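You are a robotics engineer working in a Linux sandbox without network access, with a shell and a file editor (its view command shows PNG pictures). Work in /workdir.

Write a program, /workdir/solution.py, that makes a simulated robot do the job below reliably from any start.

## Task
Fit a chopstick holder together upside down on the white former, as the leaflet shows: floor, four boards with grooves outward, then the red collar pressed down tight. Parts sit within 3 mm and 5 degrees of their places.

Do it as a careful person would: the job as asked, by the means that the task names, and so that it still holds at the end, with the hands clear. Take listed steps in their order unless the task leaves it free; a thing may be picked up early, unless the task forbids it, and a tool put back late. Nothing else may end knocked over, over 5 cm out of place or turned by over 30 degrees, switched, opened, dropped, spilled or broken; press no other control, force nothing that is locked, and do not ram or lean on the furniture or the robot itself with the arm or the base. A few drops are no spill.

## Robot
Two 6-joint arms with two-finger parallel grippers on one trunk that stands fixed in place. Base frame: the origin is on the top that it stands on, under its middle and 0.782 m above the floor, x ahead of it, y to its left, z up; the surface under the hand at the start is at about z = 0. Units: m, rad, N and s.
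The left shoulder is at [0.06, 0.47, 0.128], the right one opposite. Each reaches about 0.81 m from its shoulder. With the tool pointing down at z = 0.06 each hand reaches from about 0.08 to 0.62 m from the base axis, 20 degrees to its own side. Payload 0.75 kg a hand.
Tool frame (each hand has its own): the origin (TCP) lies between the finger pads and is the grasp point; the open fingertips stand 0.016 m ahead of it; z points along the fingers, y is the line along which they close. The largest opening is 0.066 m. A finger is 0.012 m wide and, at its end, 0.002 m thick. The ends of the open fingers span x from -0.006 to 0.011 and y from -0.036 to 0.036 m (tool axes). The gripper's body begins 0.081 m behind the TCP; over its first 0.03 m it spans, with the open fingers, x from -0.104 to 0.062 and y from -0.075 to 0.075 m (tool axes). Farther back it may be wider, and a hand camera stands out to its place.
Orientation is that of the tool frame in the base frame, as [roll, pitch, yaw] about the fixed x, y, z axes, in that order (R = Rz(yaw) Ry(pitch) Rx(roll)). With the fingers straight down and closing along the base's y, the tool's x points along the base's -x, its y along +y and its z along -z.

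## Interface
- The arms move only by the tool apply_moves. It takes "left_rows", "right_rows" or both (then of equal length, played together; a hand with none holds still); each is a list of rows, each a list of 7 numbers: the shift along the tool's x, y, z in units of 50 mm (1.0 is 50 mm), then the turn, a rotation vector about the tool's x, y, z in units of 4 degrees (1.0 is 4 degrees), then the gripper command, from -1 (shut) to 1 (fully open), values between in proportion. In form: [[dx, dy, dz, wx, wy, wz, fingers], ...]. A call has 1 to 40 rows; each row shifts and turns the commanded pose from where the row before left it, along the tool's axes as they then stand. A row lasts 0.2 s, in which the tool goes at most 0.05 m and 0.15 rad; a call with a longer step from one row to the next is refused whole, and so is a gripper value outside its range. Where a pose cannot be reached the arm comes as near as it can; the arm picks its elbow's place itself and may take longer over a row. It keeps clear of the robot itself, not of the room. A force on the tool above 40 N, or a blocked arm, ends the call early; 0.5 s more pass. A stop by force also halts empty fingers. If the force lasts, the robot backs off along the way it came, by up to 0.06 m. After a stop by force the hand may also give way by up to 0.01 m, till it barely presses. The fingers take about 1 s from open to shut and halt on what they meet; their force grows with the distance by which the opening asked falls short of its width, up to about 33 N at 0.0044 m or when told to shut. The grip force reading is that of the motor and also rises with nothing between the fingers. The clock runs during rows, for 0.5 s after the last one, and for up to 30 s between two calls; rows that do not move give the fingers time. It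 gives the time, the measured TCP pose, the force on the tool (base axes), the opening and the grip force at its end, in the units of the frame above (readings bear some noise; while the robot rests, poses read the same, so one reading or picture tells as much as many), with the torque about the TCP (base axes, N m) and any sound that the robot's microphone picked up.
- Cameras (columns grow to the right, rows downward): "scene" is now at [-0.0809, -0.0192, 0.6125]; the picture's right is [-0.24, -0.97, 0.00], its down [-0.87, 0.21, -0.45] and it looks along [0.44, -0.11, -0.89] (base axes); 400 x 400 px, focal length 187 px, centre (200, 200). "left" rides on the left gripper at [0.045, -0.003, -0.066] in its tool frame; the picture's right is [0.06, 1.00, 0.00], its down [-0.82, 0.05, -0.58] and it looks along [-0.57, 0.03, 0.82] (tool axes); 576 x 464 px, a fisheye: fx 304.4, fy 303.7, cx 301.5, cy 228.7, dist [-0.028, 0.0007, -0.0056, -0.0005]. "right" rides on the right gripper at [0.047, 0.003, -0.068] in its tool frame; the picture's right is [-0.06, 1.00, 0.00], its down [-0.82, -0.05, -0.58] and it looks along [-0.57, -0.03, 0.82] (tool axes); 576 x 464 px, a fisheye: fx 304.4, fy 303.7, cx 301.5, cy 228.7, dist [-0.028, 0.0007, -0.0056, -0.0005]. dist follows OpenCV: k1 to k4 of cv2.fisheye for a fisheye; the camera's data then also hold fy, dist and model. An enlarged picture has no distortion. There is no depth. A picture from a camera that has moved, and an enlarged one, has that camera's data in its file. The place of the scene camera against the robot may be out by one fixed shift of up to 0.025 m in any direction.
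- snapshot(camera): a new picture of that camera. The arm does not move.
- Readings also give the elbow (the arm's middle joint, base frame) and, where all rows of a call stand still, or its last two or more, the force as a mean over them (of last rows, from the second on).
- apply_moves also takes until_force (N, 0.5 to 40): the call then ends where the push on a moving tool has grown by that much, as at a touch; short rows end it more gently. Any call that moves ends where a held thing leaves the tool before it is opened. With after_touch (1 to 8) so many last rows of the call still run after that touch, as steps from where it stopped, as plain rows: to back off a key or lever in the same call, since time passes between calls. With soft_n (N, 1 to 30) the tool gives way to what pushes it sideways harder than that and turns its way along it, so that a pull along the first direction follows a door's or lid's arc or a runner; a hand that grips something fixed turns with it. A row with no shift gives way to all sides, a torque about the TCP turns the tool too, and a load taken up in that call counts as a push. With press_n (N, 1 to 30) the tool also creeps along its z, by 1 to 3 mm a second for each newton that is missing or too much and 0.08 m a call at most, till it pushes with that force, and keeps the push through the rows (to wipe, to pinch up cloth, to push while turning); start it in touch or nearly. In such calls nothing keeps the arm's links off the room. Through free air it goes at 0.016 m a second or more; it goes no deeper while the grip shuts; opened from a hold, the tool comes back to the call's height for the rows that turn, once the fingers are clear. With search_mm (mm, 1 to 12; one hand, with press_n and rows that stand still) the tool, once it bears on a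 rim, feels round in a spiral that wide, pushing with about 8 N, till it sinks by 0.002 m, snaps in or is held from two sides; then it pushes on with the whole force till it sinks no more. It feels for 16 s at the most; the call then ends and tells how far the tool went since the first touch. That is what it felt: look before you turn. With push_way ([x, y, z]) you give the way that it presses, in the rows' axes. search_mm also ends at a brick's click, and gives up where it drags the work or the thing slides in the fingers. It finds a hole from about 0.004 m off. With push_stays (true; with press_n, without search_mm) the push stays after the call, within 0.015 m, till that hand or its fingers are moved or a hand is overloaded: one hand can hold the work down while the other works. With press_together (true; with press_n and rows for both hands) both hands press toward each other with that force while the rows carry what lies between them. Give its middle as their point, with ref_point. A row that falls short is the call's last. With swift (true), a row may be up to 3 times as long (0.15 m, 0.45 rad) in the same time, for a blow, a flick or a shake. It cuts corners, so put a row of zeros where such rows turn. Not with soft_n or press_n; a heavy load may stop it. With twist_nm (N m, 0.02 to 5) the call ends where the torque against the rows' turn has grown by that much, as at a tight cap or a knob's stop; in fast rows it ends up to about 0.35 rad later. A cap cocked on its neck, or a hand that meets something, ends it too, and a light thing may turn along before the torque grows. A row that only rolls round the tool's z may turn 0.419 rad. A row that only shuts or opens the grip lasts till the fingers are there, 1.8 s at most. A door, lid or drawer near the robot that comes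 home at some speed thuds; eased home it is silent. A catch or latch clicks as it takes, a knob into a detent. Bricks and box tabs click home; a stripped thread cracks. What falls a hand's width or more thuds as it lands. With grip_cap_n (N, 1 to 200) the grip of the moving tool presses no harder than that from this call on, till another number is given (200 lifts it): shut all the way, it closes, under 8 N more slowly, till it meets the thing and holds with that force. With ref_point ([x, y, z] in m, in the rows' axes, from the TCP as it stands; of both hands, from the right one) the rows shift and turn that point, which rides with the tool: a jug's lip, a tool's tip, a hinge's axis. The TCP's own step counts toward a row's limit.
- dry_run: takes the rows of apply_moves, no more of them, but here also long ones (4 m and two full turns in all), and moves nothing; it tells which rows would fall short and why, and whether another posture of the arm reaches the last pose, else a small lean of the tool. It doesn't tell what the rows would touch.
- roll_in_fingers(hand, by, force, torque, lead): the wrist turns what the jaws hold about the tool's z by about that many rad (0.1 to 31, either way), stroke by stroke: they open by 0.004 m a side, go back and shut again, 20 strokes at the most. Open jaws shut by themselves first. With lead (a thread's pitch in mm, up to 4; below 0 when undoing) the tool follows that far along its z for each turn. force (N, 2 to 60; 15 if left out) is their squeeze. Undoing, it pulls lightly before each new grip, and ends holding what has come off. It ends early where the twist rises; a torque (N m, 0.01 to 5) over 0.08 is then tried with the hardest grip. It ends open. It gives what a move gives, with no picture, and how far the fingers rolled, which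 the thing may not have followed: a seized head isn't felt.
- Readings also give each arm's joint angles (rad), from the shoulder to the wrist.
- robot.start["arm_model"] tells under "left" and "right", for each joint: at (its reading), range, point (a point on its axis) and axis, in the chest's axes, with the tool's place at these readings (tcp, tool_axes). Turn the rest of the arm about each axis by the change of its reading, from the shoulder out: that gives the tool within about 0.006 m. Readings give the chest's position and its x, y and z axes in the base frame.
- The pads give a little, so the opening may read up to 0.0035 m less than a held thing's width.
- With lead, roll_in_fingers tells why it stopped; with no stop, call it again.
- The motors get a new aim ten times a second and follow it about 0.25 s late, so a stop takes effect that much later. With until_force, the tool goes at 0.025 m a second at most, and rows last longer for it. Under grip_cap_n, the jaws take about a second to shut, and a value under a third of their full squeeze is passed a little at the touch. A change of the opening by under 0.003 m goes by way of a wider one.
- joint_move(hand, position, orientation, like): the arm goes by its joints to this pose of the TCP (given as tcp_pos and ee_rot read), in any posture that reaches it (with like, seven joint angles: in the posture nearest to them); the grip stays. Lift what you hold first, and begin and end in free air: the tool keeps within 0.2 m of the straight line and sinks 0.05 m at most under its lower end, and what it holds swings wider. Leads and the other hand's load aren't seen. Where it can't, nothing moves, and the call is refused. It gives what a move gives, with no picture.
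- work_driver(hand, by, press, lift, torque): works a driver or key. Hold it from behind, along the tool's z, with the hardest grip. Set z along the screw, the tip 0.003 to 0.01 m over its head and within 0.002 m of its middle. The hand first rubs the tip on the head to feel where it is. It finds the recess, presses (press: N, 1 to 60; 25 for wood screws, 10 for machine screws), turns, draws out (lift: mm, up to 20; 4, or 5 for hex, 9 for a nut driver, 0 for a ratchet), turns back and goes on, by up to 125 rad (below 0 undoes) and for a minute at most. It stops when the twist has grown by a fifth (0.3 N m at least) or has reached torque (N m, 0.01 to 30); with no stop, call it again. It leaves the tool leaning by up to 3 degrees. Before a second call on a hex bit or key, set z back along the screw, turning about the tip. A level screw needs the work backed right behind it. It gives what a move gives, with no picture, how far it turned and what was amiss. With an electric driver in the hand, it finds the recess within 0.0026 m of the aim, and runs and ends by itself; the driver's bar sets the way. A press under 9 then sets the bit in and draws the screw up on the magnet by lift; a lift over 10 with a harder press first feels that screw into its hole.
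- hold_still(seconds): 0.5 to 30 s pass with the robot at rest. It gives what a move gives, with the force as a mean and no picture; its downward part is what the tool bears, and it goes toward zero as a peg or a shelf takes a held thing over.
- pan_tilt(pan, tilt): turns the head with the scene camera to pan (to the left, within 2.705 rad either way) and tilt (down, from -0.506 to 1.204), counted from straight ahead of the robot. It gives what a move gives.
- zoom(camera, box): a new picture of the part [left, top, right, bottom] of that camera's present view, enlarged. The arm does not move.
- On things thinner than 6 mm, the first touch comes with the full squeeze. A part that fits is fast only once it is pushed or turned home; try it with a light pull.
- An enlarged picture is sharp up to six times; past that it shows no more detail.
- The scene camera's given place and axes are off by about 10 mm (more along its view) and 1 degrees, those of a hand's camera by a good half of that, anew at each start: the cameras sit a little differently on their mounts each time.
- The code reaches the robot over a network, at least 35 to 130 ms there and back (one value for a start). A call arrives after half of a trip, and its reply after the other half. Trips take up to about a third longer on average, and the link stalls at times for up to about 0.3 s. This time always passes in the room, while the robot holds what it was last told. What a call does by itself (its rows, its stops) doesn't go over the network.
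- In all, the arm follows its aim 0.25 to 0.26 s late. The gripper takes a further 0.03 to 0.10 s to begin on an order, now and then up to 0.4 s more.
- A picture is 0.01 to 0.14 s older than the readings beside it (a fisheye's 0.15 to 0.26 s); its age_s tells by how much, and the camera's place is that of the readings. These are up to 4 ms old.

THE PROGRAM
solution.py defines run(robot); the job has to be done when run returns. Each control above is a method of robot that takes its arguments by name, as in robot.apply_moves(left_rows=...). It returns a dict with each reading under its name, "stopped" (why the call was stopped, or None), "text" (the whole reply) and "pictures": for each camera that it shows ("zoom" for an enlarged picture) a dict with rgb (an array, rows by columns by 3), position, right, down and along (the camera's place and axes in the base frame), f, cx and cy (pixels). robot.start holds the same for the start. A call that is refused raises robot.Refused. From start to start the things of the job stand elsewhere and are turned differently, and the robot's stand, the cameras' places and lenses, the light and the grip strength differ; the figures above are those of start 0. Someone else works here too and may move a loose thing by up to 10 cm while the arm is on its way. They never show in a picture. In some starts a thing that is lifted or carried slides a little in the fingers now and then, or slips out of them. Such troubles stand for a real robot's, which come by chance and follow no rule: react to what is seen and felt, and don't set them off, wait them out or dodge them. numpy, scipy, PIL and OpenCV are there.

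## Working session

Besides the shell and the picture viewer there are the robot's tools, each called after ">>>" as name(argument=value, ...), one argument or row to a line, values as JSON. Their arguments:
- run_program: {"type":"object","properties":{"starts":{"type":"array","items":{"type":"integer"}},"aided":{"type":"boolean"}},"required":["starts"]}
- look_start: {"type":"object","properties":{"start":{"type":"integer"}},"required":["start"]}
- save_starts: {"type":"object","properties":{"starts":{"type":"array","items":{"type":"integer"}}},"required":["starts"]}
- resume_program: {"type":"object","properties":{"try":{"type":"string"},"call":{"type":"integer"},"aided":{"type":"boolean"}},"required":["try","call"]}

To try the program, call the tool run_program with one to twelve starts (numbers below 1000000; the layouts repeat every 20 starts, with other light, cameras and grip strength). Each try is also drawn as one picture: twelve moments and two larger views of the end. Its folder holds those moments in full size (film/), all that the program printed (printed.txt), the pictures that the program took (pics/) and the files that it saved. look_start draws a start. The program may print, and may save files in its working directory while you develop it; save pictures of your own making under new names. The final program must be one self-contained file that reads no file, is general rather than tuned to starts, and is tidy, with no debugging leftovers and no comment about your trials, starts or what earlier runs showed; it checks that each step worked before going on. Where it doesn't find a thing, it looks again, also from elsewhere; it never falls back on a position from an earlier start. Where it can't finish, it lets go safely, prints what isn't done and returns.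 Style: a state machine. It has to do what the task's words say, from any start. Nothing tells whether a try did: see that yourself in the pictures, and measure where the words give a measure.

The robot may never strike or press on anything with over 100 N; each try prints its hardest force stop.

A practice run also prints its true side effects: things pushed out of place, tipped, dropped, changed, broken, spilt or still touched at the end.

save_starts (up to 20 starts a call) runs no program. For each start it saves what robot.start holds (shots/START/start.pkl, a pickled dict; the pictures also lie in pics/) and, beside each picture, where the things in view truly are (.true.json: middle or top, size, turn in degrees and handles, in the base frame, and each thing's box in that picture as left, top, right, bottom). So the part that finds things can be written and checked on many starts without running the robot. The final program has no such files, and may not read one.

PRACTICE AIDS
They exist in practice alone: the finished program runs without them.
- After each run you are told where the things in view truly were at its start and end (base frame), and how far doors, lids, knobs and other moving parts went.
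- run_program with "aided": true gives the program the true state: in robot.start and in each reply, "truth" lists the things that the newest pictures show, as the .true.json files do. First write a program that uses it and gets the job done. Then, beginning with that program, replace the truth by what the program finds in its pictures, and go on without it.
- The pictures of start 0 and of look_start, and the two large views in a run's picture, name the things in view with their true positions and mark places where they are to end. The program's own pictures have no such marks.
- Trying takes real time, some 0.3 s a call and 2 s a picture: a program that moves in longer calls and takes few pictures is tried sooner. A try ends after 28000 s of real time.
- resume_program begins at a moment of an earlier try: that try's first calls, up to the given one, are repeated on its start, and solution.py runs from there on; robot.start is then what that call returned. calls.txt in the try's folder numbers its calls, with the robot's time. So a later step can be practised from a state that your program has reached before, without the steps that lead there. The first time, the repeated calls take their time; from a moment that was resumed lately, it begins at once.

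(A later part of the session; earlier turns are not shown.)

View /tmp/m.png

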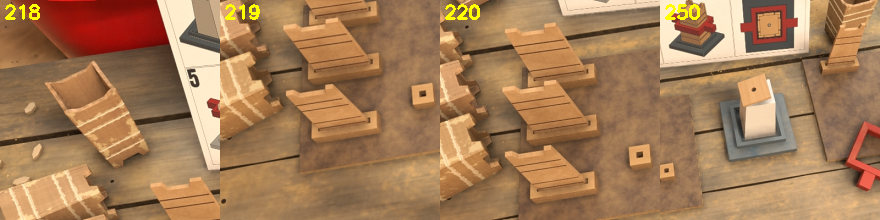

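```bash
cd /workdir; ls; wc -l src/*; cat tools/build.sh
```

```text
__pycache__
dev
pics
runs
shots
solution.py
src
start0
tools
   87 src/10_math.py
  368 src/30_vision.py
  125 src/40_shapes.py
  360 src/50_arm.py
  155 src/60_parts.py
  890 src/70_job.py
 1985 total
#!/bin/bash
# build.sh [extra files...]  -> solution.py
cd /workdir; cat src/[0-9]*.py "$@" > solution.py; python3 -m py_compile solution.py && wc -l solution.py
```

```bash
cd /workdir; diff -ru /tmp/src_052 src
```

```text
diff -ru /tmp/src_052/40_shapes.py src/40_shapes.py
--- /tmp/src_052/40_shapes.py	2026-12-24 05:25:27.309842108 +0000
+++ src/40_shapes.py	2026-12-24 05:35:55.973939679 +0000
@@ -117,6 +117,7 @@
 NARROW = board_shape(29.5)
 WIDE = board_shape(35.0)
 COLLAR = collar_shape()
+BOARD_LOWER_HALF = solid([block((-10, 10), (-45, 45), (-10, 48))])
 RACK = solid([block((-11, 11), (-42, 42), (-2, 18))])
 PEDESTAL = solid([block((-12, 12), (-12, 12), (-17, -1.5))])
 TRUNK = solid([block((-20, 20), (-20, 20), (0, 600))])
diff -ru /tmp/src_052/60_parts.py src/60_parts.py
--- /tmp/src_052/60_parts.py	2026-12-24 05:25:27.309872318 +0000
+++ src/60_parts.py	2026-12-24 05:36:43.385876468 +0000
@@ -131,7 +131,7 @@
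 
 FLOOR_KIND = Kind(FLOOR, 4, shift(z=PEDESTAL_TOP), [PEDESTAL], circle(15, 4), [
     Hold("right", fingers_at((x, 0, 5 * np.sin(lean * DEG) - depth), lean), 48 * MM)
-    for x, depth in ((0, 4), (0, 1.2), (14, 1.2)) for lean in (20, 35, 8, 48)])
+    for x, depth in ((0, 4), (0, 1.2), (14, 1.2), (0, -1)) for lean in (20, 35, 8, 48)])
 COLLAR_KIND = Kind(COLLAR, 2, shift(z=TRAY_TOP), [], square(39, 18), [
     Hold("right", fingers_at((x, 0, 3), lean), 21.6 * MM) for x, lean in ((61, 0), (60, 20), (64, -15))])
 NARROW_KIND = board_kind(NARROW)
diff -ru /tmp/src_052/70_job.py src/70_job.py
--- /tmp/src_052/70_job.py	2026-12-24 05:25:27.309800858 +0000
+++ src/70_job.py	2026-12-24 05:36:43.387023540 +0000
@@ -154,6 +154,12 @@
 
         return np.median(np.max([redness(half) for half in (28, 33, 38)], axis=0)) > 1.4 * np.median(redness(15))
 
+    @staticmethod
+    def is_coloured(kind, fit):
+        """Whether the part's top is wooden or red, unlike the bare former."""
+        red, _, blue = np.median(fit.view.colours(apply(fit.pose, kind.top)), axis=0)
+        return red > 1.2 * blue
+
     def looks_like(self, kind, fit):
         """Whether the colours inside the outline suit this kind of part."""
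         if kind is COLLAR_KIND:
@@ -210,6 +216,13 @@
             self.stands = [(stand, P) for stand, P in self.stands if apart(P, T) > 0.02] + kind.stands_at(T)
         return True
 
+    def support_needed(self, kind, fit):
+        """How well a single picture has to match; a board's bare outline, without grooves, is easily mistaken."""
+        if not kind.is_board:
+            return 0.66
+        T = self.right_way_round(kind, fit, self.obstacles())
+        return 0.76 if apply(inv(T), fit.view.pose[:3, 3])[0] > 0 else 0.86
+
     def search_trays(self, kind, view):
         """Note the parts of this kind that the head's picture shows resting in the usual way."""
         shape = kind.shape
@@ -225,9 +238,20 @@
                     and not any(apart(fit.pose, T) < 0.02 for T in self.doubted)):
                 close = self.rig.look("scene", apply(fit.pose, shape.points), 0.03)
                 fit = close.find(shape, fit.pose, spread(2, 2), self.obstacles() + kind.stands_at(fit.pose))
-                if fit.support > (0.76 if kind.is_board else 0.66):
+                if fit.support > self.support_needed(kind, fit):
                     self.note(kind, fit)
 
+    def search_former_top(self):
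+        """Note the floor if it has missed the pin and lies tilted on it."""
+        seat = self.former @ self.floor.seat
+        view = self.rig.look("scene", apply(seat, square(45, 0)), 0.03)
+        guesses = [seat @ turn("z", way) @ shift(7 * MM, 0, 4 * MM) @ turn("y", 13 * DEG) @ turn("z", -way)
+                   for way in np.arange(0, 360, 45) * DEG]
+        fit = best(view.find(FLOOR, T, spread([4, 4, 1], [4, 4, 10])) for T in guesses)
+        if fit.support > 0.62 and self.is_coloured(FLOOR_KIND, fit):
+            self.confirm(FLOOR_KIND, [fit])
+            self.park(*self.arms)
+
     def likely_fits(self, kind, views):
         """Where these pictures may show such a part, in any posture, likeliest first."""
         shape, rated = kind.shape, []
@@ -272,7 +296,11 @@
                 fits = [fit for fit in fits if fit not in near]
 
     def sight(self, arm, shape, T, sigma, others):
-        fit = self.hand_view(arm, apply(T, shape.points)).find(shape, T, sigma, others)
+        """Fit a part that is to be gripped; in a hand-over the other hand's camera may hide half of it."""
+        view = self.hand_view(arm, apply(T, shape.points))
+        fit = view.find(shape, T, sigma, others)
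+        if fit.support < 0.72 and self.other(arm).load:
+            fit = best([fit, view.find(shape, T, sigma, others + [(BOARD_LOWER_HALF, T)])])
         if fit.support < 0.62:
             raise Trouble("the part is not where it was")
         return fit
@@ -341,7 +369,8 @@
         """Whether an arm can get this grip on the part, with this gap to everything else, and go on from it."""
         kind, others, tool = part.kind, self.obstacles(part), T @ hold.tool
         lowest = apply(T, np.concatenate(kind.shape.pieces))[:, 2].min()
-        if part.odd and apply(tool, finger_shape(0).pieces[0])[:, 2].min() < lowest - 2 * MM:
+        ground = FORMER_TOP + 0.5 * MM if lowest > FORMER_TOP - 15 * MM else lowest - 2 * MM
+        if part.odd and apply(tool, finger_shape(0).pieces[0])[:, 2].min() < ground:
             return False
         return (tool[2, 2] < -0.35 and abs(tool[2, 1]) < 0.6
                 and self.has_room(self.rig.arms[hold.hand], hold.opening,
@@ -372,7 +401,7 @@
         points = apply(part.pose, shape.points)
         for push, arm in product(part.kind.pushes, self.arms):
             way, spot = part.pose[:3, :3] @ push.way * (1, 1, 0), apply(part.pose, push.spot)
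-            if norm(way) < 0.8:
+            if norm(way) < 0.8 or points[:, 2].min() > FORMER_TOP - 15 * MM:
                 continue
             way /= norm(way)
             after = shift(*way * (push.length + 0.01)) @ part.pose
@@ -542,6 +571,8 @@
         self.last_views = [self.rig.look("scene", spot, 0.31) for spot in BENCH_SPOTS]
         self.first_views = self.first_views or self.last_views
         self.loose = []
+        if FLOOR_KIND in needed:
+            self.search_former_top()
         for kind, view in product(dict.fromkeys(needed), self.last_views):
             if len(self.found(kind)) < needed.count(kind):
                 self.search_trays(kind, view)
@@ -580,7 +611,13 @@
 
     def push_free(self):
         """Tip or slide a part that no hand can grip toward open space, with shut fingertips."""
-        ways = list(self.ways_to_push(max(self.found(self.step.kind), key=lambda part: part.odd)))
+        part = max(self.found(self.step.kind), key=lambda part: part.odd)
+        if not part.odd:
+            view = self.close_view(apply(part.pose, part.kind.shape.middle), UP)
+            if not view or view.find(part.kind.shape, part.pose, spread(7, 4), self.obstacles(part)).support < 0.62:
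+                self.doubted.append(part.pose)
+                raise Trouble("the part is not where it was")
+        ways = list(self.ways_to_push(part))
         if not ways:
             raise Trouble(f"no hand can get at the {self.step.name}", weight=4)
         _, push, arm, begin, end = max(ways, key=lambda way: way[0])
@@ -719,8 +756,7 @@
             fit = view.find(shape, seat, spread([0.8, 0.8, 1.5], 3), others)
         miss = to_twist(inv(seat) @ fit.pose)
         limits = spread([3, 3, 20], 8) if step is self.collar else spread(3, [4, 25 if step.kind.is_board else 4, 4])
-        red, _, blue = np.median(view.colours(apply(fit.pose, step.kind.top)), axis=0)
-        if fit.support < 0.62 or red < 1.2 * blue or (np.abs(miss) > limits).any():
+        if fit.support < 0.62 or not self.is_coloured(step.kind, fit) or (np.abs(miss) > limits).any():
             return False
         step.seen = step.seat @ from_twist(miss)
         return True
```

```bash
cd /workdir; sed -n 1,450p src/70_job.py
```

```text
# ---------------------------------------------------------------- the job

PARKED = {"left": shift(0.27, 0.40, 0.27) @ DOWN, "right": shift(0.30, -0.50, 0.27) @ DOWN}
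BENCH_SPOTS = [(0.29, y, 0.03) for y in (0.13, -0.13, -0.37)]  # the head's pictures of these cover the bench
SEARCH_SPOTS = [np.array([x, y]) for y in (-0.07, -0.25, -0.42, 0.1, 0.26) for x in (0.42, 0.24)]
CALIBRATION_VIEWS = {  # distance from the former; yaw, lean and side lean of the tool in degrees
    "right": [(0.13, 0, 0, 0), (0.11, 90, 10, 0), (0.11, 180, 0, 0), (0.13, 0, 30, 0), (0.13, 0, 0, 35),
              (0.11, -90, 0, 0)],
    "left": [(0.20, -70, 45, 0), (0.23, -90, 55, 0), (0.22, 0, 10, -50), (0.25, 135, -62, 0)]}
HAND_OVER_STAGES = [shift(x, y, z) @ turn("z", yaw * DEG) @ turn("y", lean * DEG)
                    for z, lean in ((0.055, 0), (0.1, 0), (0.15, 0), (0.13, -30))
                    for yaw in (140, 165, 115, 90) for x, y in ((0.21, 0), (0.21, -0.04), (0.25, 0))]
VIEWING_WAYS = [UP] + [(turn("z", k * 60 * DEG) @ turn("y", 28 * DEG))[:3, 2] for k in range(6)]
REVIEW_EYES = [(0, 0, 0.268), (-0.02, -0.03, 0.26), (-0.025, 0.012, 0.26)]
MOST_TROUBLES = 20
MOST_STATES = 200
PRESS_FORCES = (9, 12, 16, 22, 28)  # the most, in N, for each press on the collar
LIGHT_PRESS = 2  # for a collar that has slid all the way down by itself


class State(Enum):
    CALIBRATE = auto()
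    SURVEY = auto()
    PICK = auto()
    PUSH_FREE = auto()
    HAND_OVER = auto()
    PLACE_FLOOR = auto()
    PLACE_BOARD = auto()
    PLACE_COLLAR = auto()
    REVIEW = auto()
    LEAN_BOARD = auto()
    GAUGE_COLLAR = auto()
    PRESS_COLLAR = auto()
    RECOVER = auto()
    FINISH = auto()


class Job:
    """Each state is the method of its name, which returns the next state or raises Trouble."""

    def __init__(self, robot):
        self.rig = Rig(robot)
        self.left, self.right = self.arms = [self.rig.arms[hand] for hand in HANDS]
        self.faults = (Trouble, robot.Refused)
        self.steps = leaflet_steps()
        self.floor, *self.boards, self.collar = self.steps
        self.former = self.former_seen = None
        self.calibrated = set()
        self.loose, self.stands = [], []
        self.failed, self.doubted, self.pushed = [], [], []
        self.first_views = self.last_views = None
        self.dropped, self.lost_at = False, SEARCH_SPOTS[0]
        self.retries = 0

    def run(self):
        state, troubles = State.CALIBRATE, 0
        for _ in range(MOST_STATES):
            if state is State.FINISH or troubles > MOST_TROUBLES:
                break
            try:
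                state = getattr(self, state.name.lower())()
            except self.faults as trouble:
                print(f"Trouble in {state.name}: {trouble}")
                state, troubles = State.RECOVER, troubles + getattr(trouble, "weight", 1)
        self.finish()

    # ------------------------------------------------------------ what is known

    @property
    def step(self):
        """The first place on the former that is still empty."""
        return next((step for step in self.steps if step.seen is None), None)

    def other(self, arm):
        return self.left if arm is self.right else self.right

    def found(self, kind):
        return [part for part in self.loose if part.kind is kind]

    def assembly(self, former=None, but=None):
        """The former and the parts on it, as (shape, pose)."""
        former = self.former if former is None else former
        return [(FORMER, former)] + [(step.kind.shape, former @ step.seen) for step in self.steps
                                     if step.seen is not None and step is not but]

    def obstacles(self, but=None):
        loose = [(part.kind.shape, part.pose) for part in self.loose if part is not but]
        return self.assembly() + self.stands + loose

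    # ------------------------------------------------------------ looking

    def park(self, *arms):
        for arm in arms:
            if arm.off(PARKED[arm.name], HAND.points) > 0.03:
                arm.travel(PARKED[arm.name])

    def hand_view(self, arm, points, margin=0.1):
        return self.rig.mask_fingers(self.rig.look(arm.name, points, margin))

    def view_from(self, arm, eye, points):
        """A picture of the points from this place, between the open fingers; None if out of reach."""
        way = (eye - points.mean(0)) / norm(eye - points.mean(0))
        camera = shift(*eye) @ turn("y", np.arctan2(way[0], way[2])) @ turn("x", -np.arcsin(way[1]))
        tool = turn("y", 20 * DEG) @ DOWN @ shift(*-self.rig.calibration.mount(arm.name)[:3, 3])
        yaw = 0 if self.former is None else yaw_of(self.former)
        goals = [camera @ turn("z", yaw + k * np.pi / 2) @ tool for k in range(4)]
        goals = [goal for goal in goals if arm.reaches(goal) and apart(arm.raised(goal), goal) < 5 * MM
                 and HAND.gap(goal, self.rig.body) > 55 * MM]
        if not goals:
            return None
        self.park(self.other(arm))
        arm.fingers = WIDEST
        arm.travel(min(goals, key=lambda goal: abs(arm.joints_for(goal) - arm.joints)[5]))
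        return self.hand_view(arm, points, 0.03)

    def close_view(self, spot, way):
        """A picture of a place on the bench from this direction, by the nearer hand that can take it."""
        eye = spot + way * (0.265 - spot[2]) / way[2]
        views = (self.view_from(arm, eye, spot + square(115, 0)) for arm in self.arms[::1 if spot[1] > 0 else -1])
        return next(filter(None, views), None)

    def views_from_above(self):
        """The hands' pictures of the whole bench, one by one, beginning where a part was last seen."""
        spots = sorted(SEARCH_SPOTS + [self.lost_at], key=lambda spot: norm(spot - self.lost_at))
        return filter(None, (self.close_view(np.r_[spot, 0.02], UP) for spot in spots))

    def find_former(self):
        """Look for the former with the head, then with the hands."""
        self.park(*self.arms)
        by_head = (self.rig.look("scene", BENCH_SPOTS[k], 0.31) for k in (1, 2, 0))
        for view in chain(by_head, self.views_from_above()):
            for T in view.scan(FORMER, np.eye(4), np.arange(-45, 45, 10) * DEG):
                parts = self.assembly(T)[1:]
                fit = view.find(FORMER, T, spread(6, [1, 1, 6]), parts)
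                if fit.support > 0.75:
                    close = self.rig.look("scene", apply(fit.pose, FORMER.points), 0.04)
                    finer = close.find(FORMER, fit.pose, spread(4 if view.camera == "scene" else 15, 1.5), parts)
                    fit = finer if finer.support > 0.65 else fit
                    if self.former is None or apart(fit.pose, self.former) > 4 * MM:
                        self.former = shift(*fit.pose[:2, 3]) @ turn("z", yaw_of(fit.pose))
                    return fit
        raise Trouble("the former is not to be seen")

    @staticmethod
    def is_framed_in_red(fit):
        """Whether a floor has the collar's red all round it, as the one drawn on the leaflet has."""
        def redness(half):
            corners = square(half, 4)
            outline = np.concatenate([np.linspace(a, b, 3, endpoint=False) for a, b in ring(corners)])
            red, green, _ = fit.view.colours(apply(fit.pose, outline)).T + 10
            return red / green

        return np.median(np.max([redness(half) for half in (28, 33, 38)], axis=0)) > 1.4 * np.median(redness(15))

    @staticmethod
    def is_coloured(kind, fit):
        """Whether the part's top is wooden or red, unlike the bare former."""
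        red, _, blue = np.median(fit.view.colours(apply(fit.pose, kind.top)), axis=0)
        return red > 1.2 * blue

    def looks_like(self, kind, fit):
        """Whether the colours inside the outline suit this kind of part."""
        if kind is COLLAR_KIND:
            red, green, _ = np.median(fit.view.colours(apply(fit.pose, square(39, 18))), axis=0)
            return red > 1.55 * green
        if kind is FLOOR_KIND:
            face = fit.view.colours(apply(fit.pose, np.r_[circle(9, 4), circle(17, 4)])).mean(1)
            hole = fit.view.colours(apply(fit.pose, circle(2, 4))).mean(1)
            tone = np.median(face)
            return (np.mean(np.abs(face - tone) < 0.15 * tone) > 0.8 and np.abs(hole - tone).max() > 0.2 * tone
                    and not self.is_framed_in_red(fit))
        red, green, blue = fit.view.colours(apply(fit.pose, block([0], (-15, 0, 15), (48, 66, 84, 100)))).T
        return np.mean((red > 1.4 * blue) & (green > 1.1 * blue)) > 0.6

    @staticmethod
    def right_way_round(kind, fit, others):
        """The fitted pose with its z up or, for a board, the grooves on the side where the picture has them."""
        T, half_turn = fit.pose, turn("z", np.pi)
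        if not kind.is_board:
            return T if T[2, 2] > 0 else T @ shift(z=2 * kind.shape.middle[2]) @ turn("x", np.pi)
        toward, away = T, T @ half_turn
        if apply(inv(T), fit.view.pose[:3, 3])[0] < 0:
            toward, away = fit.view.find(kind.shape, away, spread(3, 2), others).pose, T
        return toward if fit.view.shows_lines(kind.shape, toward, others) else away

    def is_taken(self, shape, T):
        """Whether something known is in the way of a part with this pose."""
        middle = apply(T, shape.middle)
        return any(norm(apply(P, other.middle) - middle) < (8 if COLLAR in (shape, other) else 20) * MM
                   for other, P in self.obstacles() if other not in (FORMER, RACK, PEDESTAL))

    def is_scenery(self, shape, T):
        """Whether something was dropped, but the head sees this place as it was at first."""
        points = apply(T, shape.middle + 0.8 * (shape.points[::5] - shape.middle))
        unchanged = np.zeros(len(points), bool)
        for first, last in zip(self.first_views, self.last_views):
            change = np.abs(np.log(first.colours(points) / last.colours(points))).max(1)
            unchanged |= first.free(first.project(points)) & (change < 0.08)
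        for other, P in self.obstacles():
            unchanged &= ~other.hides(apply(inv(P), points), (inv(P) @ self.last_views[0].pose)[:3, 3])
        return self.dropped and unchanged.mean() > 0.8

    def note(self, kind, fit):
        """Keep a fit as a loose part if its colours suit and no other kind of board suits the picture better."""
        rival = {NARROW: WIDE, WIDE: NARROW}.get(kind.shape)
        if self.is_taken(kind.shape, fit.pose) or not self.looks_like(kind, fit):
            return False
        if rival and fit.view.find(rival, fit.pose, spread(5, 3), self.obstacles()).support > fit.support:
            return False
        T = self.right_way_round(kind, fit, self.obstacles())
        odd = tilt_of(T) > 8 * DEG or abs(T[2, 3] - kind.rest[2, 3]) > 10 * MM
        self.loose.append(Loose(kind, T, odd))
        if not odd and apart(T, self.former) > 0.08:
            self.stands = [(stand, P) for stand, P in self.stands if apart(P, T) > 0.02] + kind.stands_at(T)
        return True

    def support_needed(self, kind, fit):
        """How well a single picture has to match; a board's bare outline, without grooves, is easily mistaken."""
        if not kind.is_board:
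            return 0.66
        T = self.right_way_round(kind, fit, self.obstacles())
        return 0.76 if apply(inv(T), fit.view.pose[:3, 3])[0] > 0 else 0.86

    def search_trays(self, kind, view):
        """Note the parts of this kind that the head's picture shows resting in the usual way."""
        shape = kind.shape
        sigma = spread([5, 5, 2], [4, 4, 7] if kind is COLLAR_KIND else [1, 1, 7])
        yaws = np.arange(0, 360 / kind.symmetry, 9 if kind is COLLAR_KIND else 15) * DEG
        guesses = view.scan(shape, kind.rest, yaws, 10)
        if kind.is_board:
            guesses += [T @ turn("z", np.pi) for T in guesses]
        guesses += [T for stand, T in self.stands if stand in kind.stands]
        fits = [view.find(shape, T, sigma, kind.stands_at(T)) for T in guesses if not self.is_taken(shape, T)]
        for fit in sorted(fits, key=lambda fit: -fit.support):
            if (fit.support > 0.62 and not self.is_taken(shape, fit.pose) and self.looks_like(kind, fit)
                    and not any(apart(fit.pose, T) < 0.02 for T in self.doubted)):
                close = self.rig.look("scene", apply(fit.pose, shape.points), 0.03)
                fit = close.find(shape, fit.pose, spread(2, 2), self.obstacles() + kind.stands_at(fit.pose))
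                if fit.support > self.support_needed(kind, fit):
                    self.note(kind, fit)

    def search_former_top(self):
        """Note the floor if it has missed the pin and lies tilted on it."""
        seat = self.former @ self.floor.seat
        view = self.rig.look("scene", apply(seat, square(45, 0)), 0.03)
        guesses = [seat @ turn("z", way) @ shift(7 * MM, 0, 4 * MM) @ turn("y", 13 * DEG) @ turn("z", -way)
                   for way in np.arange(0, 360, 45) * DEG]
        fit = best(view.find(FLOOR, T, spread([4, 4, 1], [4, 4, 10])) for T in guesses)
        if fit.support > 0.62 and self.is_coloured(FLOOR_KIND, fit):
            self.confirm(FLOOR_KIND, [fit])
            self.park(*self.arms)

    def likely_fits(self, kind, views):
        """Where these pictures may show such a part, in any posture, likeliest first."""
        shape, rated = kind.shape, []
        guesses = [(worth, T, view) for view in views for worth, T in view.sweep(shape)]
        for worth, T, view in sorted(guesses, key=lambda guess: -guess[0])[:50]:
            fit = view.find(shape, T, spread(6, 9), self.obstacles())
            if (fit.shown > 0.3 and fit.support > 0.6 and self.looks_like(kind, fit)
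                    and not self.is_taken(shape, fit.pose) and not self.is_scenery(shape, fit.pose)):
                rated.append((worth * fit.support ** 2, fit))
        return [fit for _, fit in sorted(rated, key=lambda entry: -entry[0])]

    def confirm(self, kind, fits):
        """Note the part if a second picture, from another side, agrees with the first on one of these fits."""
        shape, first, others = kind.shape, fits[0].view, self.obstacles()
        spot, face = apply(fits[0].pose, shape.middle), fits[0].pose[:3, shape.thin_axis]
        toward_first = (first.pose[:3, 3] - spot) / norm(first.pose[:3, 3] - spot)
        ways = sorted((way for way in VIEWING_WAYS if way @ toward_first < np.cos(17 * DEG)),
                      key=lambda way: -abs(way @ face))
        for view in islice(filter(None, (self.close_view(spot, way) for way in ways)), 2):
            seconds = [view.find(shape, fit.pose, spread(9, 8), others) for fit in fits[:8]]
            for fit in sorted(seconds, key=lambda fit: -fit.support):
                again = first.find(shape, fit.pose, spread(2.5, 1), others)
                rests = (-6 * MM < apply(fit.pose, shape.points)[:, 2].min() < 30 * MM
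                         or abs(shape.gap(fit.pose, self.assembly())) < 4 * MM)
                agree = again.support > max(0.6, 1.54 - fit.support) and min(fit.shown, again.shown) > 0.25
                if fit.support > 0.72 and rests and agree and self.note(kind, fit):
                    return True
        return False

    def search_bench(self, kind):
        """Look for a part in any posture: where the head sees new edges, then from above all over."""
        for view, first in zip(self.last_views, self.first_views):
            if self.dropped:
                view.ignore_edges_of(first)
        for views in chain([self.last_views], ([view] for view in self.views_from_above())):
            fits = self.likely_fits(kind, views)
            for _ in views:
                middles = [apply(fit.pose, kind.shape.middle) for fit in fits]
                near = [fit for fit, middle in zip(fits, middles) if norm(middle - middles[0]) < 0.05]
                if near and self.confirm(kind, near):
                    return
                fits = [fit for fit in fits if fit not in near]

    def sight(self, arm, shape, T, sigma, others):
        """Fit a part that is to be gripped; in a hand-over the other hand's camera may hide half of it."""
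        view = self.hand_view(arm, apply(T, shape.points))
        fit = view.find(shape, T, sigma, others)
        if fit.support < 0.72 and self.other(arm).load:
            fit = best([fit, view.find(shape, T, sigma, others + [(BOARD_LOWER_HALF, T)])])
        if fit.support < 0.62:
            raise Trouble("the part is not where it was")
        return fit

    def measure_load(self, arm, view=None):
        """See how the part sits in the fingers now."""
        load = arm.load
        view = view or self.hand_view(arm, apply(arm.load_pose, load.shape.points))
        tool, pinch = self.rig.tool_in(view), apply(inv(load.in_hand), FINGERTIP)
        fits = [view.find(load.shape, tool @ load.in_hand, sigma, self.assembly(), pinch)
                for sigma in (spread(1, 1.5), spread([4, 1, 4], [3, 7, 3]))]
        fit = fits[1] if fits[1].support > fits[0].support + 0.03 else fits[0]
        if fit.support < 0.7:
            fit = best([fit] + [view.find(load.shape, shift(z=-slide * MM) @ tool @ load.in_hand,
                                          spread([6, 1.5, 6], [5, 12, 5]), self.assembly(), pinch)
                                for slide in (0, 12, 24, 36)])
        if fit.support < 0.55:
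            raise Trouble("the part is not where it was in the fingers")
        load.in_hand = inv(tool) @ fit.pose

    def locate(self, arm):
        """The former as this hand sees it now; the load is measured in the same picture."""
        points = np.r_[apply(arm.load_pose, arm.load.shape.points),
                       apply(self.former, np.r_[square(47, 22), square(25, 114)])]
        view = self.hand_view(arm, points, 0.05)
        self.measure_load(arm, view)
        fit = view.find(FORMER, self.former, spread(1.5, [0.3, 0.3, 0.6]),
                        self.assembly()[1:] + [(arm.load.shape, arm.load_pose)])
        if not fit.information.any():
            return self.former_seen
        if fit.support < 0.5:
            raise Trouble("the former is not where it was")
        self.former_seen = fit.pose
        return fit.pose

    # ------------------------------------------------------------ gripping and setting down

    def has_room(self, arm, opening, tools, others, gap):
        """Whether the hand reaches these poses and keeps clear of the bench and the others there."""
        return (arm.reaches(*tools) and apply(tools[0], np.concatenate(HAND.pieces[2:]))[:, 2].min() > 0.02
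                and all(hand_shape(opening).gap(tool, others + self.rig.body) > gap for tool in tools))

    def stage_for(self, kind, held, hold, others):
        """A pose of the board in which both hands have room to come to these grips, or None."""
        giver, taker = self.rig.arms[held.hand], self.rig.arms[hold.hand]
        for stage in HAND_OVER_STAGES:
            T = stage @ turn("z", np.pi * (hold if hold.hand == "left" else held).behind)
            giving, taking = T @ held.tool, T @ hold.tool
            coming = shift(z=0.04) @ taking if hold.can_place else taking @ shift(z=-0.11)
            if (giver.reaches(giving) and self.has_room(taker, hold.opening, [taking, coming], others, 5 * MM)
                    and self.has_room(giver, held.opening, [giving, shift(z=0.04) @ giving], others, 5 * MM)
                    and kind.shape.gap(T, others) > 15 * MM):
                return T
        return None

    def exchange(self, kind, held, others, passes=3):
        """The first of the fewest hand-overs that end in a grip for placing, as (pose, hold), or None."""
        for more, hold in product(range(passes), holds_beside(kind, held)):
            if self.exchange(kind, hold, others, more) if more else hold.can_place:
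                stage = self.stage_for(kind, held, hold, others)
                if stage is not None:
                    return stage, hold
        return None

    def can_take(self, part, hold, T, gap):
        """Whether an arm can get this grip on the part, with this gap to everything else, and go on from it."""
        kind, others, tool = part.kind, self.obstacles(part), T @ hold.tool
        lowest = apply(T, np.concatenate(kind.shape.pieces))[:, 2].min()
        ground = FORMER_TOP + 0.5 * MM if lowest > FORMER_TOP - 15 * MM else lowest - 2 * MM
        if part.odd and apply(tool, finger_shape(0).pieces[0])[:, 2].min() < ground:
            return False
        return (tool[2, 2] < -0.35 and abs(tool[2, 1]) < 0.6
                and self.has_room(self.rig.arms[hold.hand], hold.opening,
                                  [shift(z=z) @ tool for z in (0, 0.015, 0.03, 0.05)], others, gap)
                and (hold.can_place or self.exchange(kind, hold, others)))

    def failures(self, part, hold, T):
        """How much speaks against a grip: the failures of the same one, and those of any like it."""
        tool, patience = T @ hold.tool, 1 if part.odd else 2
        similar = sum(apart(tool, tried) < 0.03 and abs(tool[:3, 1] @ tried[:3, 1]) > 0.9 for tried in self.failed)
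        return sum(alike(tool, tried) for tried in self.failed) // patience, similar // patience

    def way_to_take(self, parts):
        """The best grip that can be had on one of these parts, as (part, hold, pose), or None."""
        def rank(way):
            part, hold, T, gap = way
            twist = abs(wrap(yaw_of(T) + 110 * DEG))
            return self.failures(part, hold, T), -gap, kind.holds.index(hold), T[0, 3], twist

        kind = parts[0].kind
        ways = [(part, hold, part.pose @ turn("z", 2 * np.pi * k / kind.symmetry), gap * MM)
                for part, hold, k, gap in product(parts, kind.holds, range(kind.symmetry), (-0.5, -4))]
        return next((way[:3] for way in sorted(ways, key=rank) if self.can_take(*way)), None)

    def ways_to_push(self, part):
        """The pushes that an arm has room for, as (merit, push, arm, first and last pose)."""
        shape, others = part.kind.shape, self.obstacles(part)
        points = apply(part.pose, shape.points)
        for push, arm in product(part.kind.pushes, self.arms):
            way, spot = part.pose[:3, :3] @ push.way * (1, 1, 0), apply(part.pose, push.spot)
            if norm(way) < 0.8 or points[:, 2].min() > FORMER_TOP - 15 * MM:
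                continue
            way /= norm(way)
            after = shift(*way * (push.length + 0.01)) @ part.pose
            astray = max(0, norm(apply(inv(self.former) @ after, shape.middle)) - 0.15)
            undoes = any(push.way @ earlier.way < 0 for earlier in self.pushed)
            merit = (push.merit + min(shape.gap(after, others), 0.03) - 0.1 * (spot[2] + astray)
                     - 0.002 * self.pushed.count(push) - 0.02 * undoes)
            spot[2] += 0.15 * np.ptp(points[:, 2]) * abs(push.way[shape.thin_axis]) - 1 * MM
            back = ((points[points[:, 2] > spot[2] - 3 * MM] - spot) @ way).min()
            for lean, yaw in product((0, 25, -25), np.arctan2(way[1], way[0]) + np.arange(4) * np.pi / 2):
                tools = [shift(*spot + way * (back + s)) @ turn("z", yaw) @ fingers_at((0, 0, 0), lean)
                         for s in (-0.015, push.length)]
                if self.has_room(arm, 0, tools, others, 1 * MM):
                    yield merit, push, arm, *tools
                    break

    @staticmethod
    def stand_off(part, hold):
        """The shift from the grip to where the fingertips are just clear of the part."""
        tool = part.pose @ hold.tool
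        depth = apply(part.pose, part.kind.shape.points)[:, 2].max() - apply(tool, FINGERTIP)[2]
        if part.odd:
            return shift(*-tool[:3, 2] * (np.clip(depth, 0, 0.015) + 0.008))
        return shift(z=np.clip(depth, 0, 0.05) + 0.008)

    def way_out(self, arm, part, hold):
        """Where the hand comes from: above or, to get in under the other hand, along its own length."""
        return -(part.pose @ hold.tool)[:3, 2] if part.odd and self.other(arm).load else UP

    def hover(self, arm, part, hold, others):
        """Go near the grip and look at the part from there; false if it is the other way round."""
        near, way = self.stand_off(part, hold) @ part.pose @ hold.tool, self.way_out(arm, part, hold)
        arm.fingers = hold.opening
        if way is UP:
            arm.travel(shift(*way * 0.037) @ near)
        else:
            arm.travel(shift(*way * 0.09) @ near)
            arm.move(shift(*way * 0.025) @ near, step=10 * MM)
        fit = self.sight(arm, part.kind.shape, part.pose, spread(7, 6 if part.odd else [2.5, 2.5, 4]), others)
        part.pose = self.right_way_round(part.kind, fit, others)
        return alike(part.pose, fit.pose)

    def take(self, arm, part, hold, others):
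        """Come down on the part by sight and grip it."""
        shape, T = part.kind.shape, part.pose
        stand_off, way = self.stand_off(part, hold), self.way_out(arm, part, hold)
```

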